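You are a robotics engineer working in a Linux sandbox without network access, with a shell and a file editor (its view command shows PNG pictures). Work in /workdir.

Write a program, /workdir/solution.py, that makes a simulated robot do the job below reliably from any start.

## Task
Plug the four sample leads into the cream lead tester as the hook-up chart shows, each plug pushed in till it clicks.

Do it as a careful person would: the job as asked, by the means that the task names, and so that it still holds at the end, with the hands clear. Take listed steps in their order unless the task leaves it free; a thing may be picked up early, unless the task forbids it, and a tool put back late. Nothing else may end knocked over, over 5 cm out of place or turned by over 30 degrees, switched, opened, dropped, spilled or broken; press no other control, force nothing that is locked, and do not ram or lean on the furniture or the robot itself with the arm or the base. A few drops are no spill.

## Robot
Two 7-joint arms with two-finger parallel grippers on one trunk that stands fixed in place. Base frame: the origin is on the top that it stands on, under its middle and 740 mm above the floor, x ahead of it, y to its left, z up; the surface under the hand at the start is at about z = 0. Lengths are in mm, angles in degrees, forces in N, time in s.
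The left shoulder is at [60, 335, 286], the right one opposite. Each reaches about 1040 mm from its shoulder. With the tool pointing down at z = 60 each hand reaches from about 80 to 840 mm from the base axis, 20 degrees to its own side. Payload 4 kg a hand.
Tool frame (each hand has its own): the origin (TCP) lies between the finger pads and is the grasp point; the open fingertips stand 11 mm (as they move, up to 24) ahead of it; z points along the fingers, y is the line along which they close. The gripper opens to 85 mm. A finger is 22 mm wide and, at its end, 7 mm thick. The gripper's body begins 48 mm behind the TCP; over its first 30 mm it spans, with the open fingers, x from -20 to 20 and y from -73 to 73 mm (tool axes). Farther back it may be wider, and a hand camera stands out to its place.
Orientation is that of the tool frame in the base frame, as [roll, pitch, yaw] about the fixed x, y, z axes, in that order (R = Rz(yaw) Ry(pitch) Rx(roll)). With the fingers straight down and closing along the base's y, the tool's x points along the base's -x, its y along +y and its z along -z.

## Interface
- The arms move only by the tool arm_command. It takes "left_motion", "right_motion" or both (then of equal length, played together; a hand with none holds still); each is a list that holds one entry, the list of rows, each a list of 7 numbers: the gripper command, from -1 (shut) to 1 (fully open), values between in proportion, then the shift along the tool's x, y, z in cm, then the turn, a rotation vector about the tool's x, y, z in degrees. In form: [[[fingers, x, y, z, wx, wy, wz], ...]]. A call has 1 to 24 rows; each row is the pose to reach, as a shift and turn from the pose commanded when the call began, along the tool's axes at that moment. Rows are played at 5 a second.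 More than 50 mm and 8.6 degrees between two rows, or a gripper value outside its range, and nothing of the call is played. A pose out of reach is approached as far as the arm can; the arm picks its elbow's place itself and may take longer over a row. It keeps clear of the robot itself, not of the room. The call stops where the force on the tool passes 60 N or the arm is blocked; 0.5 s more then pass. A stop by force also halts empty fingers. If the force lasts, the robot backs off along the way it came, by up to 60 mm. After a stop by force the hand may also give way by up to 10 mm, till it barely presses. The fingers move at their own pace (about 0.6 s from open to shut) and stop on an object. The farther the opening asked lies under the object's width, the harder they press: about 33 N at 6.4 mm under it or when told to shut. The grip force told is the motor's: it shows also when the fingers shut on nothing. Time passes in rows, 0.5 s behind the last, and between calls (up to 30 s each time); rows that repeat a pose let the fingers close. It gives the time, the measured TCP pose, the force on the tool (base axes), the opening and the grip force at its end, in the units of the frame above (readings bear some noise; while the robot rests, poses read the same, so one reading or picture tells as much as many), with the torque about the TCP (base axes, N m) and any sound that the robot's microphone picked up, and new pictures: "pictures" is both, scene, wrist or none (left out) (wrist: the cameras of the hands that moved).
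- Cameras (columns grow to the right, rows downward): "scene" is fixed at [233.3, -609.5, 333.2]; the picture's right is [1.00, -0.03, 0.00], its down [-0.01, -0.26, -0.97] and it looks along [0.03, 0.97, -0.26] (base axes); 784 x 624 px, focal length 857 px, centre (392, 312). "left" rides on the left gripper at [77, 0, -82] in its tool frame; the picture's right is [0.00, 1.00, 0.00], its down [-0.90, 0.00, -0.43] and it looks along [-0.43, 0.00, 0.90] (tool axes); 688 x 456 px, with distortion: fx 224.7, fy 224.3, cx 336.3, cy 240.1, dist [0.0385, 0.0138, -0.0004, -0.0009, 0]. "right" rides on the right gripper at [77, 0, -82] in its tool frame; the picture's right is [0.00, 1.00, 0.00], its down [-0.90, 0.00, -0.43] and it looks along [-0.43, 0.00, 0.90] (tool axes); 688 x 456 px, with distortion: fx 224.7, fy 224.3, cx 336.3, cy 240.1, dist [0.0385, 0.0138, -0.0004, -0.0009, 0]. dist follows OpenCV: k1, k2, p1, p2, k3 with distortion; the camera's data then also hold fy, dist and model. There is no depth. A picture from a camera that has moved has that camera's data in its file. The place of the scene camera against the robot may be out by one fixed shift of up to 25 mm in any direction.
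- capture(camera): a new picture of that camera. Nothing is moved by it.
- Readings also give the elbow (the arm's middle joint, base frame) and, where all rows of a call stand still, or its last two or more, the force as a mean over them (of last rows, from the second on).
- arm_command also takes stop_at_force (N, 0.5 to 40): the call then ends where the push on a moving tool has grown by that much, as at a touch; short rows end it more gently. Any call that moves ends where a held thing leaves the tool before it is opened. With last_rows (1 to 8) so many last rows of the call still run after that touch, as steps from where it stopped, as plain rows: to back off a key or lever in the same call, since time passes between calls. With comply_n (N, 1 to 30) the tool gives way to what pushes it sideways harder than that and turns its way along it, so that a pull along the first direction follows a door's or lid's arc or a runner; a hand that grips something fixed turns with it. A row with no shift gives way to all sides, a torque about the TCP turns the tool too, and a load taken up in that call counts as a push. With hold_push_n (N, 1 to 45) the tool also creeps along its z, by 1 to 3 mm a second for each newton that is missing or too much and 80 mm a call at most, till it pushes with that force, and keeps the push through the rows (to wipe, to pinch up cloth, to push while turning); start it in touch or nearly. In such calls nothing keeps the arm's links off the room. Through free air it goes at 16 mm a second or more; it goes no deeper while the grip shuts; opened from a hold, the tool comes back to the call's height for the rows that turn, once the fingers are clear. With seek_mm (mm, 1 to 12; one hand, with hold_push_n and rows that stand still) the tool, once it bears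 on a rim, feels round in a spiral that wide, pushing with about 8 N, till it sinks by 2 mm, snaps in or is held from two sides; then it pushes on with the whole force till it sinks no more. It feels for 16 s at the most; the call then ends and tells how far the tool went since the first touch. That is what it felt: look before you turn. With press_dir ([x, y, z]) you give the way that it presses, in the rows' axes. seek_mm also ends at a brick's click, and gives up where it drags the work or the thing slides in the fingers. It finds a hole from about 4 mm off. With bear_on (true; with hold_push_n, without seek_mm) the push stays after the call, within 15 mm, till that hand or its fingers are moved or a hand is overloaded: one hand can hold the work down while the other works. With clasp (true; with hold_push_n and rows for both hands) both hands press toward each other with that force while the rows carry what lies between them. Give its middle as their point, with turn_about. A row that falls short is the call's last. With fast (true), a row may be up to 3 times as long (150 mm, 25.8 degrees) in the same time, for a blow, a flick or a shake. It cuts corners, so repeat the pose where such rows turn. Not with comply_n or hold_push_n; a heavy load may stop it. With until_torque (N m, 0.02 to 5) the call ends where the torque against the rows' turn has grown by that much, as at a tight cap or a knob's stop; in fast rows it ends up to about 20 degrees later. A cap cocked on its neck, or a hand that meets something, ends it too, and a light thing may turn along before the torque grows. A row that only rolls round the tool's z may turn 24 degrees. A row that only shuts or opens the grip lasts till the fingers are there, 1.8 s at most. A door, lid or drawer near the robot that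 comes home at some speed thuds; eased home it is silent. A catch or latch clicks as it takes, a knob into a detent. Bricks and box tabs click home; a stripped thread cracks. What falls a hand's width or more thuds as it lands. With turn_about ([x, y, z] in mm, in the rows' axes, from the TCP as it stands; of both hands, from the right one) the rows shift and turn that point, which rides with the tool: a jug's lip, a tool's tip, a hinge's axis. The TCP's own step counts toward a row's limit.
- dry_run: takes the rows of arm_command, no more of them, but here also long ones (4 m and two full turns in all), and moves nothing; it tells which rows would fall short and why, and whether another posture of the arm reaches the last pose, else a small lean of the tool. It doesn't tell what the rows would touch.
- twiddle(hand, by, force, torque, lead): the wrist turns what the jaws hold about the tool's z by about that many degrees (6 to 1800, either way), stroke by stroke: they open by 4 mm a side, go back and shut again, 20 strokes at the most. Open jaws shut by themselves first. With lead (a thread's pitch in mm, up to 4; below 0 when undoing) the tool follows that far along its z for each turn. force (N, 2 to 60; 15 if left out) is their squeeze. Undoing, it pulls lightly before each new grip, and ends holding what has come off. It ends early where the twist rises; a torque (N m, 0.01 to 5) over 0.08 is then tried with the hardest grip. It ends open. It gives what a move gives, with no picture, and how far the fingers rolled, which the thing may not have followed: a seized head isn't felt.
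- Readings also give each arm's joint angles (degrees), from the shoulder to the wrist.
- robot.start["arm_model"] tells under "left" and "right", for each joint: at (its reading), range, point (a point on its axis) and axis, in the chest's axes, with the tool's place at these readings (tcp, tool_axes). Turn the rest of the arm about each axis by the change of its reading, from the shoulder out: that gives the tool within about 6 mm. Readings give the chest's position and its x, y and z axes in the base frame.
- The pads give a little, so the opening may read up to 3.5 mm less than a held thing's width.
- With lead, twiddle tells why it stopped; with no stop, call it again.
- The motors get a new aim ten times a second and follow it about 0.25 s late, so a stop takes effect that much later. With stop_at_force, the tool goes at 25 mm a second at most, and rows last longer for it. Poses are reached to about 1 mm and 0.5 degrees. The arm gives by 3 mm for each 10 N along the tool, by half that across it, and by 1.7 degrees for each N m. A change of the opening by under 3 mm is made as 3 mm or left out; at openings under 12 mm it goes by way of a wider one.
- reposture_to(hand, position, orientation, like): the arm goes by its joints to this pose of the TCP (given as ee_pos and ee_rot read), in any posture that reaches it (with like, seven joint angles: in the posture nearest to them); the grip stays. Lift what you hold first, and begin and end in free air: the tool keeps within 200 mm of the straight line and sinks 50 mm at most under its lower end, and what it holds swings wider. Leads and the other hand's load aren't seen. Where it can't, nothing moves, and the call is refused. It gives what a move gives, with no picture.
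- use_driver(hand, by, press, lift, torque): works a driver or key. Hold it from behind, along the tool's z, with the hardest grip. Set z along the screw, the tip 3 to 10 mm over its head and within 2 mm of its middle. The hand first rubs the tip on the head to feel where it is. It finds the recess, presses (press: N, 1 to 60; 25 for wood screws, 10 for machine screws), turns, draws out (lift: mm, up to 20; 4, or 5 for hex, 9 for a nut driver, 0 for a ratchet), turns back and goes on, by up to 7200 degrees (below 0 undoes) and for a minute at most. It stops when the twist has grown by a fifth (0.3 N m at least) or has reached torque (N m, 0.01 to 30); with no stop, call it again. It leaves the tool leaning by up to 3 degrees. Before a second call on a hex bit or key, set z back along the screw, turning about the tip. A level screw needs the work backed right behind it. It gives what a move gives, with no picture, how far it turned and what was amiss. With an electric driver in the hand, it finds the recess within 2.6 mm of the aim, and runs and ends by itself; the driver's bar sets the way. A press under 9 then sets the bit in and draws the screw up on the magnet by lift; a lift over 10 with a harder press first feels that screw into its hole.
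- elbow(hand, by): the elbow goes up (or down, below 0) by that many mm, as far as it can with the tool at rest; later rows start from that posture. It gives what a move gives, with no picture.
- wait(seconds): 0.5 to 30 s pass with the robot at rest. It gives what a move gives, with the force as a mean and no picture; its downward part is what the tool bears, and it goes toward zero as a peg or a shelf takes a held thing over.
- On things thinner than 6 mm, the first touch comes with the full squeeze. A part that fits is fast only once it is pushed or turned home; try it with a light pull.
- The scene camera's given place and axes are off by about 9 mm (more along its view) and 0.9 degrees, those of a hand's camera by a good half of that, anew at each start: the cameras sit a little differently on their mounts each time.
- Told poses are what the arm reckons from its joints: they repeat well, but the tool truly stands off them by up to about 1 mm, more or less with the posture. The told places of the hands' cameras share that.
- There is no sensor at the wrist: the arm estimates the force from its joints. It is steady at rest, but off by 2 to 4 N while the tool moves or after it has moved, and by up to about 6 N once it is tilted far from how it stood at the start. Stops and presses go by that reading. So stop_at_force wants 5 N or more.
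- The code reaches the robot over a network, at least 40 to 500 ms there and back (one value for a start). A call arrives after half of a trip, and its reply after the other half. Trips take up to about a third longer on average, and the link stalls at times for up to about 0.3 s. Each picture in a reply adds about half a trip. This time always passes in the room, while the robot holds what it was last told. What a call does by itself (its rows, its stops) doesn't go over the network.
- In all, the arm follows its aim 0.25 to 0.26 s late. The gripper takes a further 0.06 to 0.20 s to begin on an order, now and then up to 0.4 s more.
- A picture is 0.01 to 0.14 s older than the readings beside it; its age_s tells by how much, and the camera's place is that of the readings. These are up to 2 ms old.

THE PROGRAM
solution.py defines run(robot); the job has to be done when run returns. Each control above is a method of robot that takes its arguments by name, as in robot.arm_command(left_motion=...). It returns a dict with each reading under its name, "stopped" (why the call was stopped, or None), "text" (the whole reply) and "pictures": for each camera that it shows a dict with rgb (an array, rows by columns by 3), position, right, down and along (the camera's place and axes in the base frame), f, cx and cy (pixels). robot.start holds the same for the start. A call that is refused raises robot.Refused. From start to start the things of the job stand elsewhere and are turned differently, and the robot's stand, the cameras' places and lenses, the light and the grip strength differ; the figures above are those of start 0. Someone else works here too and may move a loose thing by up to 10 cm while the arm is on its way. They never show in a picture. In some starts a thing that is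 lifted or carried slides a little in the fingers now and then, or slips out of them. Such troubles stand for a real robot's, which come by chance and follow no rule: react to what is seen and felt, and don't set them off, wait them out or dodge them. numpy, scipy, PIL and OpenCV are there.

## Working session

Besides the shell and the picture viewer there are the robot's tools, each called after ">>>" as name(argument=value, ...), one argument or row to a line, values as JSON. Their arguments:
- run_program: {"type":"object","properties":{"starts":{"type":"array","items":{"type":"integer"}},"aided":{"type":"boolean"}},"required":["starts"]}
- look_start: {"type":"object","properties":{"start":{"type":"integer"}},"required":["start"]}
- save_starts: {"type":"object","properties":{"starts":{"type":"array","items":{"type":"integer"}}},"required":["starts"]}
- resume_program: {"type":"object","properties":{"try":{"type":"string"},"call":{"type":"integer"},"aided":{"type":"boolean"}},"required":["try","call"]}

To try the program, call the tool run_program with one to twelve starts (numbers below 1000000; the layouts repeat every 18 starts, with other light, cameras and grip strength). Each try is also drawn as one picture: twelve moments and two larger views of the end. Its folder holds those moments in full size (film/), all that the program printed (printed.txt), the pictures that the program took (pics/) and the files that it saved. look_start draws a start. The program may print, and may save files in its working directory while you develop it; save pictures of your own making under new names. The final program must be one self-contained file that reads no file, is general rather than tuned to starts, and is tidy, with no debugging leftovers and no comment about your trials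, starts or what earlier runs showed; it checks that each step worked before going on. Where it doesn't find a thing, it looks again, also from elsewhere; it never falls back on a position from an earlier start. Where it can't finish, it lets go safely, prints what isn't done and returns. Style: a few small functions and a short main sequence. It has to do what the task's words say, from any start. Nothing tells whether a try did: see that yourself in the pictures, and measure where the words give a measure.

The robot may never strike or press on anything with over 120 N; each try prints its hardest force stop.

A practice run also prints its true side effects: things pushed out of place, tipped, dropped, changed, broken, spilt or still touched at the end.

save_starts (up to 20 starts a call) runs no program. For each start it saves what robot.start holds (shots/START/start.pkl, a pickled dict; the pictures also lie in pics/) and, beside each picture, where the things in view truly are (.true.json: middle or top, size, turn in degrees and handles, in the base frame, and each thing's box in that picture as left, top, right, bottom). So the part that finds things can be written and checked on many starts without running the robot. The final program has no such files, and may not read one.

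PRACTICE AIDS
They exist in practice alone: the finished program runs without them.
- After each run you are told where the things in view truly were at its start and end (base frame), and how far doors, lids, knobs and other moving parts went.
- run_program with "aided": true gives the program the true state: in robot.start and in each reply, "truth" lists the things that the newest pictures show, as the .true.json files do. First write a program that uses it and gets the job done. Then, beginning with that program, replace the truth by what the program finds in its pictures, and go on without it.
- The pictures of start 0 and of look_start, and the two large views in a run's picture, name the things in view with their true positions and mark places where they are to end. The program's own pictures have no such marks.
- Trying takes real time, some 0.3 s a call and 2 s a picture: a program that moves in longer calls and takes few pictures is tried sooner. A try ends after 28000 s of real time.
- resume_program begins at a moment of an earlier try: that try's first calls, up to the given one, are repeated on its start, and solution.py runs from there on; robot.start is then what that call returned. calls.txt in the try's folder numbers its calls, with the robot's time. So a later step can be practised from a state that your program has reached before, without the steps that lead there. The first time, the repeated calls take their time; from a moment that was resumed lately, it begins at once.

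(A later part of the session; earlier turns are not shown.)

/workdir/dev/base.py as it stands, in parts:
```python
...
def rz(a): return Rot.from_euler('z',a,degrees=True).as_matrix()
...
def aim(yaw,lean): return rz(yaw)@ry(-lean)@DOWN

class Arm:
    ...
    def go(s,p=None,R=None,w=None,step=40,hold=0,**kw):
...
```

>>> run_program(
  starts=[0],
  aided=true,
)

```text
start 0: the program ran to its end; ended at 29 s after 18 calls; force stops 0; side effects: none; picture: runs/002_start0/film.png
truly, at the start (base frame, mm): red sample lead middle [225.0, 301.0, 3.0]; red lead plug middle [321.0, 291.0, 6.0], turned -109.0 degrees; red lead plug middle [306.0, 249.0, 6.0], turned -109.0 degrees; black sample lead middle [200.0, 163.0, 3.0]; black lead plug middle [296.0, 170.0, 6.0], turned -99.0 degrees; black lead plug middle [289.0, 126.0, 6.0], turned -99.0 degrees; yellow sample lead middle [164.0, 55.0, 3.0]; yellow lead plug middle [259.0, 75.0, 6.0], turned -91.0 degrees; yellow lead plug middle [258.0, 31.0, 6.0], turned -91.0 degrees; white sample lead middle [137.0, -46.0, 3.0]; white lead plug middle [226.0, -9.0, 6.0], turned -81.0 degrees; white lead plug middle [233.0, -53.0, 6.0], turned -81.0 degrees; cream lead tester middle [413.0, 48.0, 40.0], turned -88.0 degrees; brown wire reel middle [570.0, 454.0, 25.0], turned -90.0 degrees; green terminal block middle [333.0, -235.0, 20.0], turned -90.0 degrees; orange wire reel middle [582.0, 532.0, 25.0], turned -90.0 degrees
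truly, at the end (base frame, mm): red sample lead middle [225.0, 301.0, 3.0]; red lead plug middle [321.0, 291.0, 6.0], turned -109.0 degrees; red lead plug middle [306.0, 249.0, 6.0], turned -109.0 degrees; black sample lead middle [200.0, 163.0, 3.0]; black lead plug middle [296.0, 170.0, 6.0], turned -99.0 degrees; black lead plug middle [289.0, 126.0, 6.0], turned -99.0 degrees; yellow sample lead middle [164.0, 55.0, 3.0]; yellow lead plug middle [259.0, 75.0, 6.0], turned -91.0 degrees; yellow lead plug middle [258.0, 31.0, 6.0], turned -91.0 degrees; white sample lead middle [137.0, -46.0, 3.0]; white lead plug middle [226.0, -9.0, 6.0], turned -81.0 degrees; white lead plug middle [233.0, -53.0, 6.0], turned -81.0 degrees; cream lead tester middle [413.0, 48.0, 40.0], turned -88.0 degrees; brown wire reel middle [570.0, 454.0, 25.0], turned -90.0 degrees; orange wire reel middle [582.0, 532.0, 25.0], turned -90.0 degrees; hook-up chart middle [564.0, 179.0, 140.0], turned -83.0 degrees
.1 [37.1, 35.3, -17.2, 82.9, -6.2, 75.5, 129.9]
right at [330.4  49.8 200.3] [-179.9, 30.0, 180.0] err [ 0.4 -0.2  0.3] F [-0.8  1.5 -0.8] w 85.2 0.1 t 5.3 [76.1, 22.3, 4.3, 108.8, 38.7, 46.2, 81.1]
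right at [330.3  49.3 200.4] [-179.7, 50.0, -179.7] err [ 0.3 -0.7  0.4] F [ 0.2  0.7 -1.6] w 85.2 0.1 t 6.7 [99.7, 29.0, 20.2, 117.0, 61.1, 47.0, 49.7]
right at [330.7  50.1 100.2] [179.9, 30.0, 179.6] err [0.7 0.1 0.2] F [ 0.5  0.5 -0.6] w 85.2 0.0 t 8.1 [80.2, 33.7, 10.2, 115.0, 48.4, 31.2, 65.6]
right at [334.9 119.3  59.9] [-179.7, 24.9, 179.9] err [-0.1 -0.7 -0.1] F [ 1.2  1.2 -2. ] w 85.2 0.1 t 9.7 [74.1, 42.9, 3.1, 100.6, 39.5, 35.3, 75.5]
right at [334.9 -20.5  60. ] [180.0, 24.9, 180.0] err [-0.1 -0.5  0. ] F [ 0.8  1.8 -1.4] w 85.2 0.1 t 11.4 [78.4, 34.4, 18.5, 126.6, 53.0, 15.0, 65.2]
right at [334.8 -20.7  49.9] [-179.8, 24.9, 179.9] err [-0.2 -0.7 -0.1] F [-0.5  1.1 -2.4] w 14.8 0.0 t 13.0 [79.6, 36.3, 20.2, 126.7, 54.0, 13.1, 63.4]
right at [300.3  49.7 100.2] [-179.9, 0.3, 180.0] err [ 0.3 -0.3  0.2] F [ 0.9  0.8 -0.6] w 85.2 0.1 t 14.8 [42.3, 35.9, -23.0, 102.3, 19.1, 45.6, 105.1]
right at [309.8  52.7  34.8] [-179.9, 0.1, -180.0] err [-0.2 -0.3 -0.2] F [-0.2  0.4  0.5] w 85.2 0.2 t 15.9 [43.6, 43.4, -20.0, 103.3, 23.0, 37.3, 103.0]
right at [280.1  52.4  35.8] [180.0, 0.3, -180.0] err [ 0.1 -0.6  0.8] F [ 0.   0.2 -0.8] w 85.2 0.0 t 16.9 [47.5, 41.7, -18.7, 106.7, 22.3, 35.0, 99.8]
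right at [280.   52.6 135.3] [179.9, 0.2, -180.0] err [ 0.  -0.4  0.3] F [ 0.   1.9 -0.4] w 85.2 0.1 t 18.3 [42.9, 31.8, -25.1, 101.7, 17.2, 50.0, 104.2]
right at [250.5  52.3 135.3] [-180.0, 0.1, -89.9] err [ 0.5 -0.7  0.3] F [ 1.9  1.6 -0.2] w 85.2 0.1 t 21.4 [28.2, 40.2, -55.3, 103.7, 39.0, 57.4, 170.5]
right at [250.2  84.6  34.8] [180.0, -0.1, -90.1] err [ 0.2 -0.4 -0.2] F [-0.4 -0.2  0. ] w 85.2 0.0 t 22.7 [35.5, 52.9, -48.7, 102.8, 51.6, 49.8, 160.6]
right at [249.1  52.5 135.3] [-179.9, 0.1, -90.1] err [-0.9 -0.5  0.3] F [-0.1  1.8  0.1] w 85.2 0.2 t 24.2 [26.1, 42.7, -60.2, 103.7, 43.0, 59.8, 166.7]
right at [240.3  52.6 134.6] [179.8, 0.2, -49.7] err [10.3 -0.4 -0.4] F [0.6 1.6 0.7] w 85.2 0.1 t 26.5 [28.5, 89.8, -118.6, 104.3, 81.9, 117.3, 175.4]
right at [240.3  51.3  78.3] [179.8, 0.1, -49.7] err [10.3 -1.7 43.3] F [ 0.6  0.9 -0.1] w 85.2 0.0 t 27.8 [28.2, 97.4, -116.5, 107.8, 88.9, 117.3, 175.7]
right at [238.4  50.7 188.6] [-180.0, 0.0, -50.0] err [  8.4  -2.3 -46.4] F [-0.4  1.  -0.5] w 85.2 0.0 t 29.4 [28.5, 82.5, -120.1, 100.5, 75.7, 117.7, 175.5]
```

```bash
cd /workdir; ls runs/002_start0 runs/002_start0/pics; head -c 2600 runs/002_start0/printed.txt; cat runs/002_start0/calls.txt | head -5; cat > dev/m.py <<'E'
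import sys,cv2,numpy as np
out,cols,sc=sys.argv[1],int(sys.argv[2]),float(sys.argv[3])
ims=[]
for f in sys.argv[4:]:
    crop=None
    if ':' in f: f,c=f.split(':'); crop=list(map(int,c.split(',')))
    im=cv2.imread(f)
    if crop: im=im[crop[1]:crop[3],crop[0]:crop[2]]
    im=cv2.resize(im,None,fx=sc,fy=sc,interpolation=cv2.INTER_CUBIC if sc>1 else cv2.INTER_AREA)
    cv2.putText(im,f.split('/')[-1][:-4],(3,14),0,0.5,(0,0,255),1); ims.append(im)
h=max(i.shape[0] for i in ims);w=max(i.shape[1] for i in ims)
ims=[cv2.copyMakeBorder(i,0,h-i.shape[0],0,w-i.shape[1],0) for i in ims]
while len(ims)%cols: ims.append(np.zeros_like(ims[0]))
cv2.imwrite(out,np.vstack([np.hstack(ims[r:r+cols]) for r in range(0,len(ims),cols)]))
E
```

```text
runs/002_start0:
calls.txt
film
film.png
pics
printed.txt
solution.py

runs/002_start0/pics:
000_left.json
000_left.png
000_right.json
000_right.png
000_scene.json
000_scene.png
001_right.json
001_right.png
001_scene.json
001_scene.png
002_right.json
002_right.png
003_right.json
003_right.png
004_right.json
004_right.png
006_right.json
006_right.png
007_right.json
007_right.png
007_scene.json
007_scene.png
008_right.json
008_right.png
009_right.json
009_right.png
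012_right.json
012_right.png
013_right.json
013_right.png
017_right.json
017_right.png
021_right.json
021_right.png
021_scene.json
021_scene.png
/workdir/runs/002_start0 ['.link', 'solution.py', 'printed.txt', 'pics'] ['Refused', 'start']
right at [329.9  49.8 250.2] [-180.0, 0.0, -180.0] err [-0.1 -0.2  0.2] F [ 0.4 -0.1 -0.5] w 85.2 0.1 t 1.4 [45.9, 24.9, -12.8, 86.1, 5.7, 69.7, 120.5]
clock: 1.4
left_ee_pos: [439.5, 439.1, 344.5]
left_ee_rot: [-180.0, 0.0, -180.0]
left_contact_force: [0.3, 0.1, 0.2]
left_wrist_torque: [0.0, 0.04, 0.03]
left_width: 85.2
left_finger_force: 0.1
left_joint angles: [4.1, 11.7, 25.7, 87.3, -5.1, 82.2, -158.2]
left_elbow: [148.0, 330.1, 697.0]
right_ee_pos: [329.9, 49.8, 250.2]
right_ee_rot: [-180.0, 0.0, -180.0]
right_contact_force: [0.4, -0.1, -0.5]
right_wrist_torque: [-0.01, 0.02, 0.1]
right_width: 85.2
right_finger_force: 0.1
right_joint angles: [45.9, 24.9, -12.8, 86.1, 5.7, 69.7, 120.5]
right_elbow: [185.9, -208.0, 667.9]
right joints allow a turn about the tool's z of: [360.0, -100.0]
chest position: [-0.1, -0.2, 285.7]
chest axes: [[1.0, 0.0, 0.0], [0.0, 1.0, 0.0], [0.0, 0.0, 1.0]]
{'stopped': None, 'clock': 1.4, 'left_ee_pos': [439.5, 439.1, 344.5], 'left_ee_rot': [-180.0, 0.0, -180.0], 'left_contact_force': [0.3, 0.1, 0.2], 'left_wrist_torque': [0.0, 0.04, 0.03], 'left_width': 85.2, 'left_finger_force': 0.1, 'left_joint angles': [4.1, 11.7, 25.7, 87.3, -5.1, 82.2, -158.2], 'left_elbow': [148.0, 330.1, 697.0], 'right_ee_pos': [329.9, 49.8, 250.2], 'right_ee_rot': [-180.0, 0.0, -180.0], 'right_contact_force': [0.4, -0.1, -0.5], 'right_wrist_torque': [-0.01, 0.02, 0.1], 'right_width': 85.2, 'right_finger_force': 0.1, 'right_joint angles': [45.9, 24.9, -12.8, 86.1, 5.7, 69.7, 120.5], 'right_elbow': [185.9, -208.0, 667.9], "right joints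 allow a turn about the tool's z of": [360.0, -100.0], 'chest position': [-0.1, -0.2, 285.7], 'chest axes': [[1.0, 0.0, 0.0], [0.0, 1.0, 0.0], [0.0, 0.0, 1.0]]}
right at [300.6  49.5 200.4] [179.9, -20.1, -179.9] err [ 0.6 -0.5  0.4] F [0.5 1.  0.3] w 85.2 0.0 t 3.1 [37.1, 35.3, -17.2, 82.9, -6.2, 75.5, 129.9]
right at [330.4  49.8 200.3] [-179.9, 30.0, 180.0] err [ 0.4 -0.2  0.3] F [-0.8  1.5 -0.8] w 85.2 0.1 t 5.3 [76.1, 22.3, 4.3, 108.8, 38.7, 46.2, 81.1]
right at [330.3  49.3 200.4] [-179.7, 50.0, -179.7] err [ 0.3 -0.7  0.4] F [ 0.2  0.7 -1.6] w 85.2 0.1 t 6.7 [99.7, 29.0, 20.2, 117.0, 61.1, 47.0, 49.7]
right at [330.7  50.1 100.2] [179.9, 30.0, 179.6] err [0.7 0.1 0.2] F [ 0.5  0.5 -0.6] w 85.2 0.0 t 8.1 [80.2, 33.7, 10.2, 115.0, 48.4, 31.2, 65.6]
right at [334.9 119.3  59.9] [-179.7, 24.9, 179.9] err [-0.1 -0.7 -0.1] F [ 1.2  1.2 -2. ] w 85.2 0.1 t 9.7 [74.1, 42.9, 3.1, 100.6, 39.5, 35.3, 75.5]
right at [334.9 -20.5  60. ]1 1.4 s arm_command
2 3.1 s arm_command
3 5.3 s arm_command
4 6.7 s arm_command
5 8.1 s arm_command
```

```bash
cd /workdir; P=runs/002_start0/pics; python3 dev/m.py v/a.png 2 1.1 $P/002_right.png $P/003_right.png $P/004_right.png $P/006_right.png $P/007_right.png $P/009_right.png; python3 dev/m.py v/b.png 2 1.1 $P/012_right.png $P/013_right.png $P/017_right.png $P/007_scene.png
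```

```text
(no output)
```

View /workdir/v/a.png

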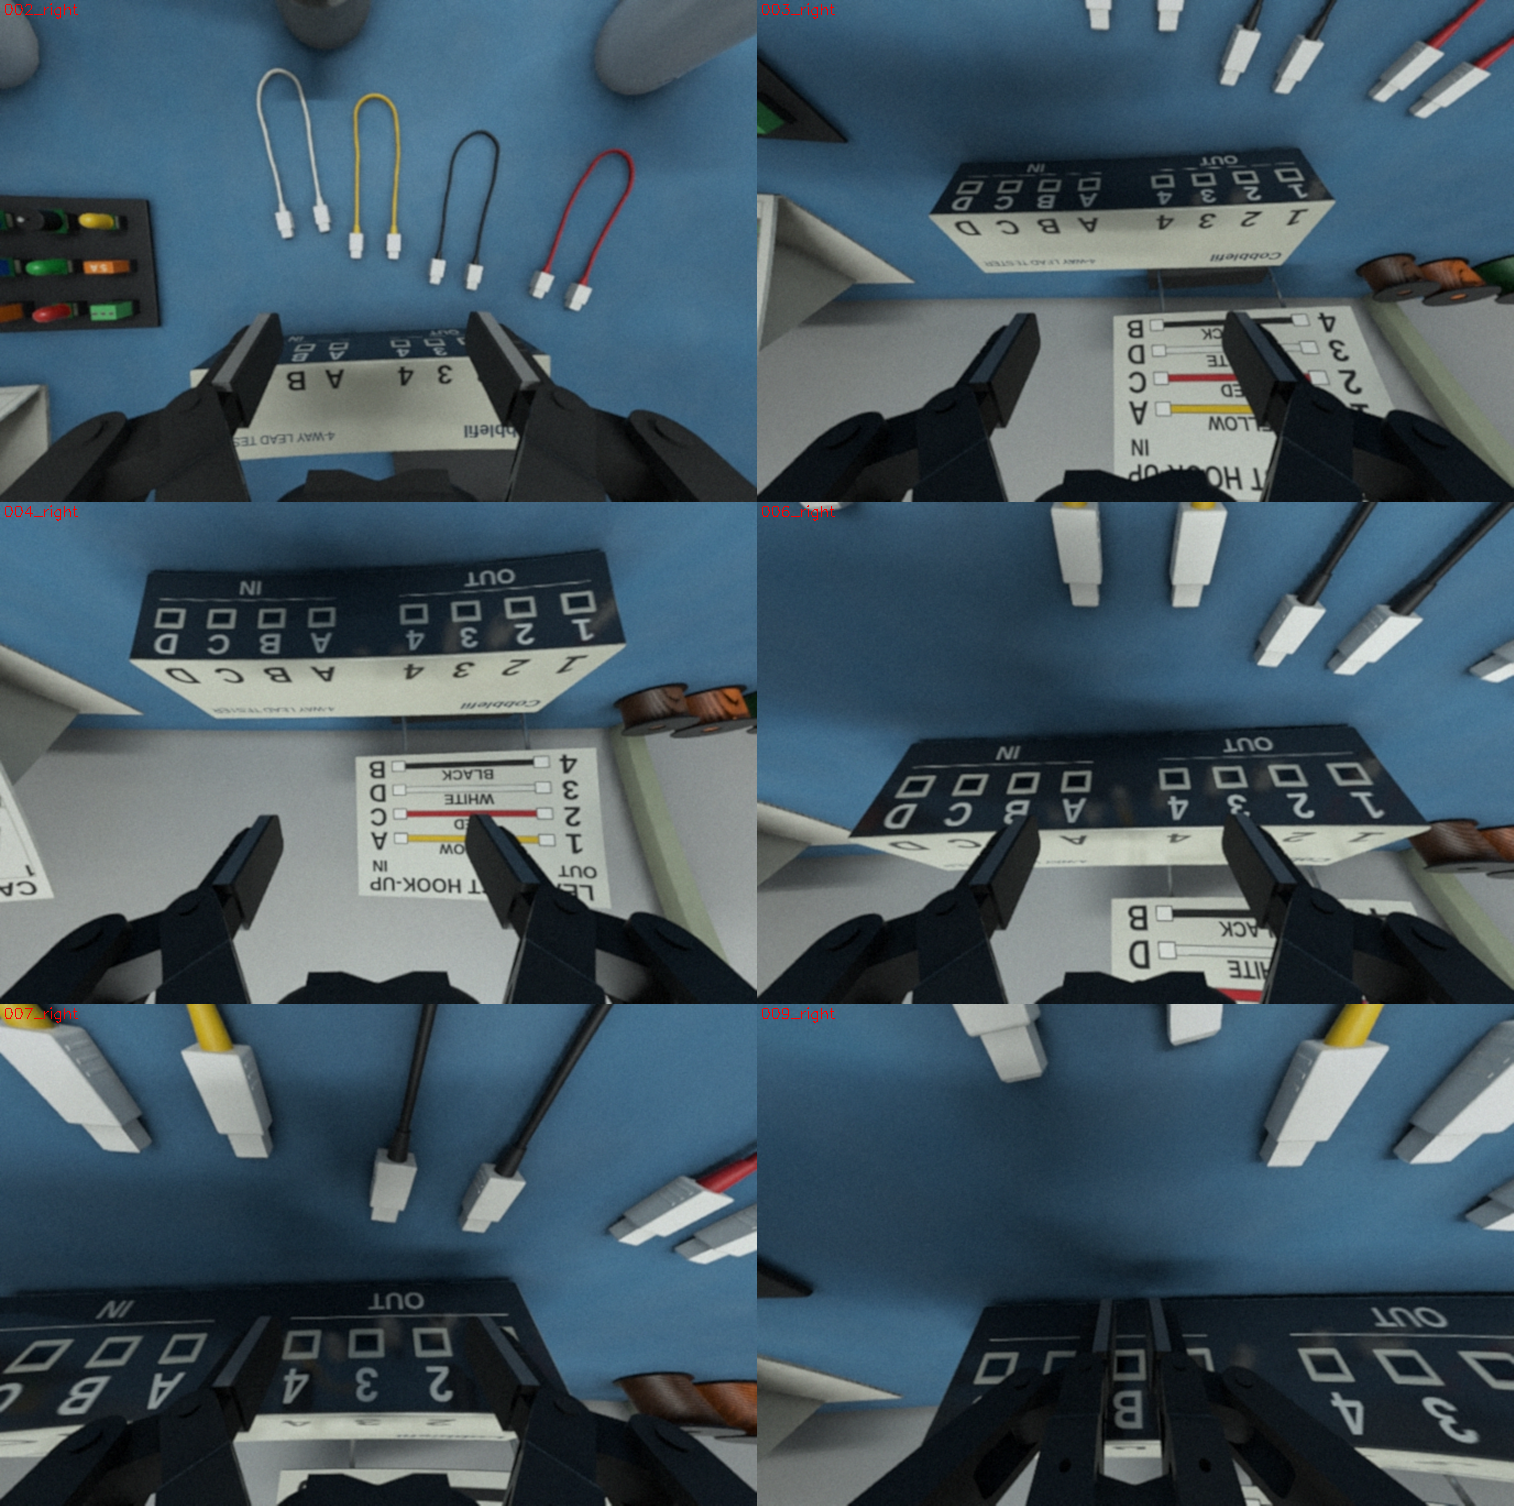

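View /workdir/v/b.png

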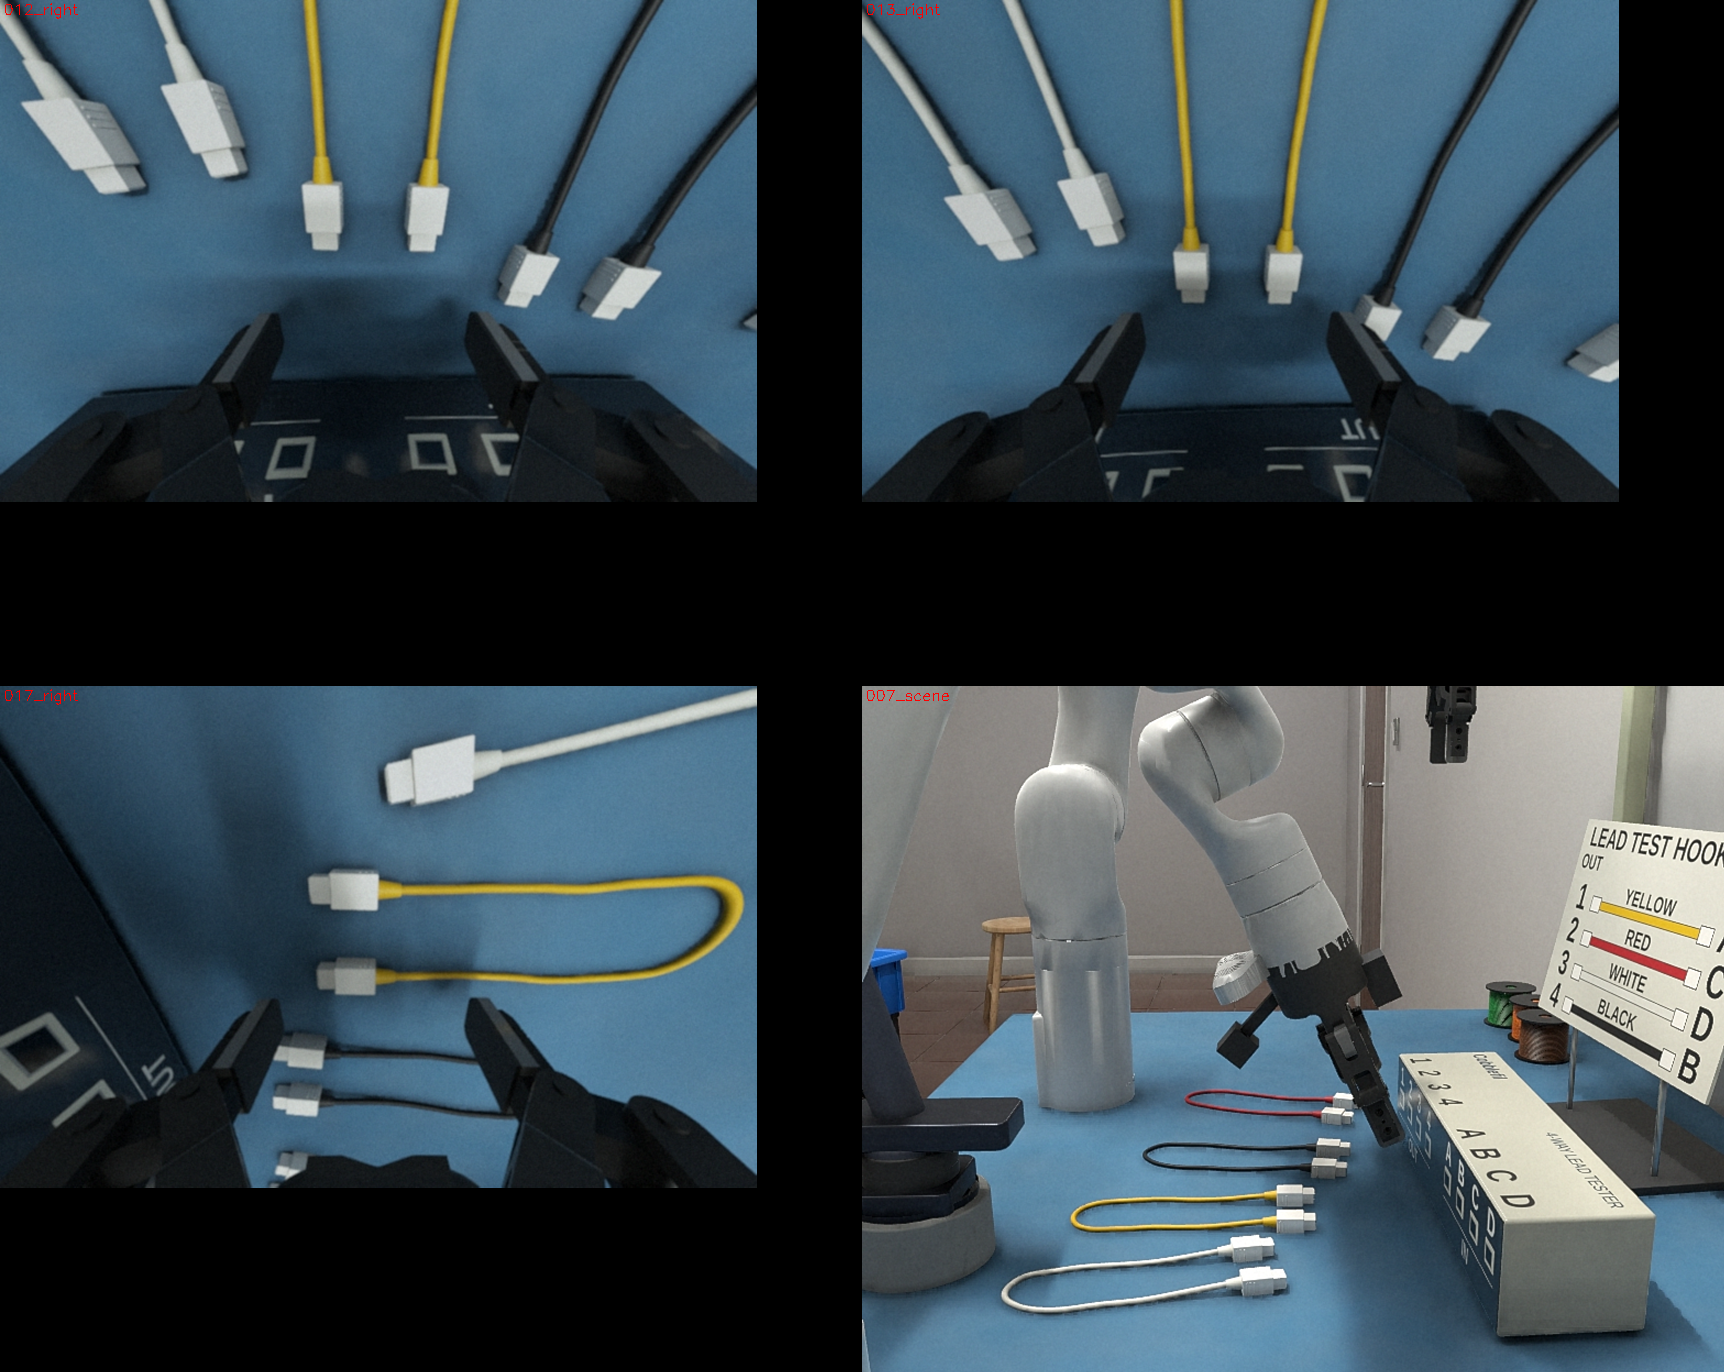

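```bash
cd /workdir; cat > dev/cam.py <<'E'
import json,cv2,numpy as np
from scipy.spatial.transform import Rotation as Rot
def load(path):
    d=json.load(open(path+'.json')); d['rgb']=cv2.imread(path+'.png')[...,::-1].copy(); return d
def project(c,X,corr=np.zeros(6)):
    A=np.array([c['right'],c['down'],c['along']],float)
    u,_,vt=np.linalg.svd(A);A=u@vt
    q=((np.asarray(X,float)-c['position'])@A.T-corr[:3])@Rot.from_rotvec(corr[3:],degrees=True).as_matrix()
    x,y=q[...,0]/q[...,2],q[...,1]/q[...,2]
    k1,k2,p1,p2,k3=c.get('dist',[0]*5); r=x*x+y*y; g=1+r*(k1+r*(k2+r*k3))
    return np.stack([c['f']*(x*g+2*p1*x*y+p2*(r+2*x*x))+c['cx'],c.get('fy',c['f'])*(y*g+p1*(r+2*y*y)+2*p2*x*y)+c['cy']],-1)
def rect(c,o,u,v,us,vs,corr=np.zeros(6)):
    X=np.array(o)+us[None,:,None]*np.array(u)+vs[:,None,None]*np.array(v)
    m=project(c,X,corr).astype(np.float32)
    return cv2.remap(c['rgb'],m[...,0],m[...,1],cv2.INTER_CUBIC)
E
cat > dev/t1.py <<'E'
import sys;sys.path.insert(0,'dev')
from cam import *
a=np.radians(2);n=np.array([np.cos(a),np.sin(a),0]);u=np.array([np.sin(a),-np.cos(a),0])
o=np.array([413,48,0])-45*n
ims=[]
for k in ('003','004','006','007'):
    c=load(f'runs/002_start0/pics/{k}_right')
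    im=rect(c,o,u,[0,0,-1],np.arange(-175,175,.25),np.arange(-88,6,.25))
    for x in range(-170,171,10): cv2.line(im,((x+175)*4,0),((x+175)*4,8 if x%50 else 20),(255,0,0))
    for z in range(0,81,10): cv2.line(im,(0,(88-z)*4),(20,(88-z)*4),(255,0,0))
    ims.append(im)
cv2.imwrite('v/a.png',np.vstack(ims)[...,::-1])
E
python3 dev/t1.py; grep -ho '"name": "hook-up chart"[^}]*' shots/*/pics/000_scene.true.json | cut -c1-150 | head -20
```

```text
"name": "hook-up chart", "centre": [593.0, -114.0, 140.0], "size": [300.0, 130.0, 281.0], "yaw": -85.0, "tilt": 0, "foot_top_z": [0.0, 281.0], "box": 
"name": "hook-up chart", "centre": [521.0, -40.0, 140.0], "size": [300.0, 130.0, 281.0], "yaw": -86.0, "tilt": 0, "foot_top_z": [0.0, 281.0], "box": [
"name": "hook-up chart", "centre": [588.0, 16.0, 140.0], "size": [300.0, 130.0, 281.0], "yaw": -82.0, "tilt": 0, "foot_top_z": [0.0, 281.0], "box": [0
"name": "hook-up chart", "centre": [504.0, 122.0, 140.0], "size": [300.0, 130.0, 281.0], "yaw": -81.0, "tilt": 0, "foot_top_z": [0.0, 281.0], "box": [
"name": "hook-up chart", "centre": [571.0, -96.0, 140.0], "size": [300.0, 130.0, 281.0], "yaw": -91.0, "tilt": 0, "foot_top_z": [0.0, 281.0], "box": [
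"name": "hook-up chart", "centre": [521.0, 35.0, 140.0], "size": [300.0, 130.0, 281.0], "yaw": -82.0, "tilt": 0, "foot_top_z": [0.0, 281.0], "box": [0
"name": "hook-up chart", "centre": [560.0, -20.0, 140.0], "size": [300.0, 130.0, 281.0], "yaw": -98.0, "tilt": 0, "foot_top_z": [0.0, 281.0], "box": [
"name": "hook-up chart", "centre": [630.0, -84.0, 140.0], "size": [300.0, 130.0, 281.0], "yaw": -98.0, "tilt": 0, "foot_top_z": [0.0, 281.0], "box": [
"name": "hook-up chart", "centre": [521.0, -161.0, 140.0], "size": [300.0, 130.0, 281.0], "yaw": -91.0, "tilt": 0, "foot_top_z": [0.0, 281.0], "box": 
"name": "hook-up chart", "centre": [648.0, 73.0, 140.0], "size": [300.0, 130.0, 281.0], "yaw": -93.0, "tilt": 0, "foot_top_z": [0.0, 281.0], "box": [3
"name": "hook-up chart", "centre": [538.0, 33.0, 140.0], "size": [300.0, 130.0, 281.0], "yaw": -93.0, "tilt": 0, "foot_top_z": [0.0, 281.0], "box": [0
"name": "hook-up chart", "centre": [612.0, 147.0, 140.0], "size": [300.0, 130.0, 281.0], "yaw": -94.0, "tilt": 0, "foot_top_z": [0.0, 281.0], "box": [
"name": "hook-up chart", "centre": [585.0, 102.0, 140.0], "size": [300.0, 130.0, 281.0], "yaw": -99.0, "tilt": 0, "foot_top_z": [0.0, 281.0], "box": [
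"name": "hook-up chart", "centre": [599.0, 26.0, 140.0], "size": [300.0, 130.0, 281.0], "yaw": -88.0, "tilt": 0, "foot_top_z": [0.0, 281.0], "box": [0
"name": "hook-up chart", "centre": [603.0, -118.0, 140.0], "size": [300.0, 130.0, 281.0], "yaw": -81.0, "tilt": 0, "foot_top_z": [0.0, 281.0], "box": 
"name": "hook-up chart", "centre": [592.0, 46.0, 140.0], "size": [300.0, 130.0, 281.0], "yaw": -90.0, "tilt": 0, "foot_top_z": [0.0, 281.0], "box": [0
```

View /workdir/v/a.png

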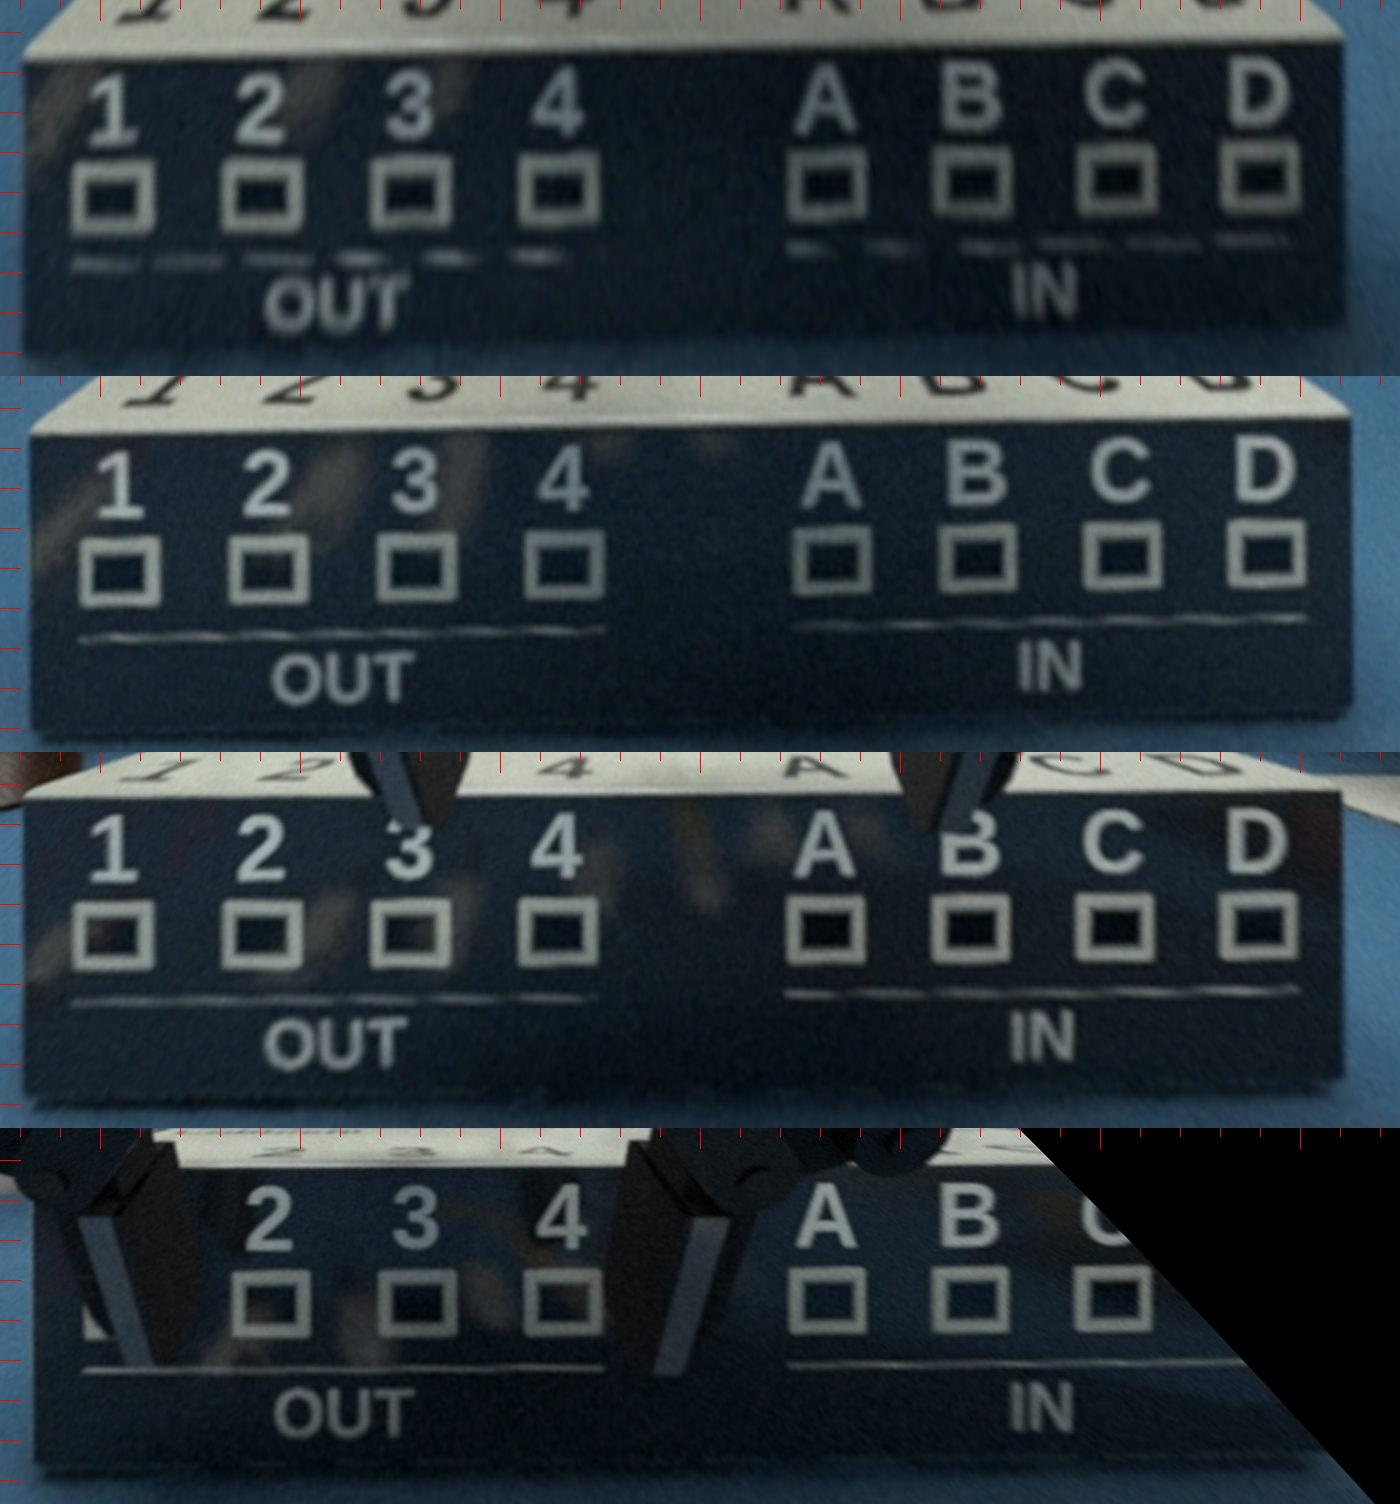

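```bash
cd /workdir; cat > dev/e2.py <<'E'
SOCK=dict(zip('1234ABCD',[143,106.5,70,33.5,-33.5,-70,-106.5,-143]))
def things(r):
    T=r['truth']; return T['things'] if isinstance(T,dict) else T
def show(r):
    for t in things(r):
        if 'plug' in t['name'] or 'tester' in t['name']: print('   ',{k:v for k,v in t.items() if k not in('box',)})
def say(r): print('   TXT',[l for l in r['text'].split('\n') if not l.startswith(('left_','right_','chest','clock','right joints','left joints'))][:6])
def run(robot):
    L,R=Arm(robot,'left'),Arm(robot,'right')
    T=things(robot.start)
    t=[x for x in T if 'tester' in x['name']][0]; ty=t['yaw']+90
    n=rz(ty)[:,0];u=rz(ty)[:,1]; o=np.array([*t['centre'][:2],46.])-45*n
    R.go([320,-60,60],aim(0,0),w=15)
    R.go([320,-60,30]); r=R.go([320,-60,15],step=1,stop_at_force=6); say(r)
    R.go([320,-60,80],w=32)
    for sock,near in (('1',(259,75)),('A',None)):
        if near is None:
            r=R.go([250,80,200],aim(0,0),pictures='both'); show(r)
            P=[x for x in things(r) if x['name']=='yellow lead plug' and x['centre'][2]<20][0]
        else: P=min([x for x in T if 'plug' in x['name']],key=lambda x:np.hypot(x['centre'][0]-near[0],x['centre'][1]-near[1]))
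        a=P['yaw']+90; g=np.array([*P['centre'][:2],0])-10.5*rz(a)[:,0]
        R.go(g+[0,0,90],aim(a,0),w=32); R.go(g+[0,0,26],step=20,pictures='wrist')
        R.go(w=0,hold=3)
        r=R.go(g+[0,0,66],step=20,pictures='both'); show(r)
        s=o+SOCK[sock]*u+[0,0,20]
        r=R.go(s-40*n,aim(ty,0),step=20,pictures='both'); show(r)
        r=R.go(s-33*n,pictures='wrist')
        for d in (30,28,26,24,22,20,18,17,16,15,14,13):
            r=R.go(s-d*n,hold=1); say(r)
            if R.force@n<-42 or 'click' in r['text']: break
        r=robot.capture(camera='right'); r=robot.capture(camera='scene'); show(r)
        R.go(w=26,hold=2); R.go(R.p+[0,0,80],pictures='both')
    r=R.go([250,80,200],aim(0,0),pictures='both'); show(r)
E
cat dev/base.py dev/e2.py > solution.py
```

```text
(no output)
```

>>> run_program(
  starts=[0],
  aided=true,
)

```text
start 0: the program ran to its end; ended at 65 s after 50 calls; force stops 0; side effects: none; picture: runs/003_start0/film.png
truly, at the start (base frame, mm): red sample lead middle [225.0, 301.0, 3.0]; red lead plug middle [321.0, 291.0, 6.0], turned -109.0 degrees; red lead plug middle [306.0, 249.0, 6.0], turned -109.0 degrees; black sample lead middle [200.0, 163.0, 3.0]; black lead plug middle [296.0, 170.0, 6.0], turned -99.0 degrees; black lead plug middle [289.0, 126.0, 6.0], turned -99.0 degrees; yellow sample lead middle [164.0, 55.0, 3.0]; yellow lead plug middle [259.0, 75.0, 6.0], turned -91.0 degrees; yellow lead plug middle [258.0, 31.0, 6.0], turned -91.0 degrees; white sample lead middle [137.0, -46.0, 3.0]; white lead plug middle [226.0, -9.0, 6.0], turned -81.0 degrees; white lead plug middle [233.0, -53.0, 6.0], turned -81.0 degrees; cream lead tester middle [413.0, 48.0, 40.0], turned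 -88.0 degrees; brown wire reel middle [570.0, 454.0, 25.0], turned -90.0 degrees; green terminal block middle [333.0, -235.0, 20.0], turned -90.0 degrees; orange wire reel middle [582.0, 532.0, 25.0], turned -90.0 degrees
truly, at the end (base frame, mm): red sample lead middle [225.0, 301.0, 3.0]; red lead plug middle [321.0, 291.0, 6.0], turned -109.0 degrees; red lead plug middle [306.0, 249.0, 6.0], turned -109.0 degrees; black sample lead middle [200.0, 163.0, 3.0]; black lead plug middle [296.0, 170.0, 6.0], turned -99.0 degrees; black lead plug middle [289.0, 126.0, 6.0], turned -99.0 degrees; yellow sample lead middle [270.0, 98.0, 33.0]; yellow lead plug middle [352.0, 187.0, 45.0], turned -88.0 degrees; yellow lead plug middle [354.0, 12.0, 46.0], turned -88.0 degrees; white sample lead middle [137.0, -46.0, 3.0]; white lead plug middle [226.0, -9.0, 6.0], turned -81.0 degrees; white lead plug middle [233.0, -53.0, 6.0], turned -81.0 degrees; cream lead tester middle [413.0, 48.0, 40.0], turned -88.0 degrees; brown wire reel middle [570.0, 454.0, 25.0], turned -90.0 degrees; hook-up chart middle [564.0, 179.0, 140.0], turned -83.0 degrees; yellow lamp board middle [237.0, -235.0, 24.0], turned -90.0 degrees
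.0, 12.0]}
    {'name': 'yellow lead plug', 'centre': [352.0, 187.0, 45.0], 'size': [15.0, 12.0, 39.0], 'yaw': -88.0, 'tilt': 89, 'foot_top_z': [39.0, 52.0]}
    {'name': 'yellow lead plug', 'centre': [354.0, 12.0, 46.0], 'size': [15.0, 12.0, 39.0], 'yaw': -88.0, 'tilt': 86, 'foot_top_z': [39.0, 54.0]}
    {'name': 'white lead plug', 'centre': [226.0, -9.0, 6.0], 'size': [15.0, 12.0, 39.0], 'yaw': -81.0, 'tilt': 90, 'foot_top_z': [0.0, 12.0]}
    {'name': 'white lead plug', 'centre': [233.0, -53.0, 6.0], 'size': [15.0, 12.0, 39.0], 'yaw': -81.0, 'tilt': 90, 'foot_top_z': [0.0, 12.0]}
    {'name': 'cream lead tester', 'centre': [413.0, 48.0, 40.0], 'size': [330.0, 90.0, 80.0], 'yaw': -88.0, 'tilt': 0, 'foot_top_z': [0.0, 80.0]}
right at [345.5  12.7  65.9] [-179.7, -1.0, -177.5] err [-10.7   0.2  -0.1] F [-0.6  0.7 -0.1] w 26.0 0.0 t 62.2 [40.0, 38.4, -14.5, 103.7, 13.0, 40.4, 121.0]
right at [356.2  12.7 145.8] [-179.8, 0.1, -178.0] err [-0.   0.2 -0.2] F [0.7 1.4 0.3] w 26.0 0.1 t 63.5 [37.5, 31.0, -17.1, 98.6, 11.3, 52.2, 122.7]
right at [249.6  80.1 199.8] [-179.8, 0.2, -179.6] err [-0.4  0.1 -0.2] F [ 0.4  0.8 -0.6] w 26.0 0.0 t 65.2 [52.9, 26.7, -18.0, 94.1, 9.4, 60.7, 106.7]
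    {'name': 'red lead plug', 'centre': [321.0, 291.0, 6.0], 'size': [15.0, 12.0, 39.0], 'yaw': -109.0, 'tilt': 90, 'foot_top_z': [0.0, 12.0]}
    {'name': 'red lead plug', 'centre': [306.0, 249.0, 6.0], 'size': [15.0, 12.0, 39.0], 'yaw': -109.0, 'tilt': 90, 'foot_top_z': [0.0, 12.0]}
    {'name': 'black lead plug', 'centre': [296.0, 170.0, 6.0], 'size': [15.0, 12.0, 39.0], 'yaw': -99.0, 'tilt': 90, 'foot_top_z': [0.0, 12.0]}
    {'name': 'black lead plug', 'centre': [289.0, 126.0, 6.0], 'size': [15.0, 12.0, 39.0], 'yaw': -99.0, 'tilt': 90, 'foot_top_z': [0.0, 12.0]}
    {'name': 'yellow lead plug', 'centre': [352.0, 187.0, 45.0], 'size': [15.0, 12.0, 39.0], 'yaw': -88.0, 'tilt': 89, 'foot_top_z': [39.0, 52.0]}
    {'name': 'yellow lead plug', 'centre': [354.0, 12.0, 46.0], 'size': [15.0, 12.0, 39.0], 'yaw': -88.0, 'tilt': 86, 'foot_top_z': [39.0, 54.0]}
    {'name': 'white lead plug', 'centre': [226.0, -9.0, 6.0], 'size': [15.0, 12.0, 39.0], 'yaw': -81.0, 'tilt': 90, 'foot_top_z': [0.0, 12.0]}
    {'name': 'white lead plug', 'centre': [233.0, -53.0, 6.0], 'size': [15.0, 12.0, 39.0], 'yaw': -81.0, 'tilt': 90, 'foot_top_z': [0.0, 12.0]}
    {'name': 'cream lead tester', 'centre': [413.0, 48.0, 40.0], 'size': [330.0, 90.0, 80.0], 'yaw': -88.0, 'tilt': 0, 'foot_top_z': [0.0, 80.0]}
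```

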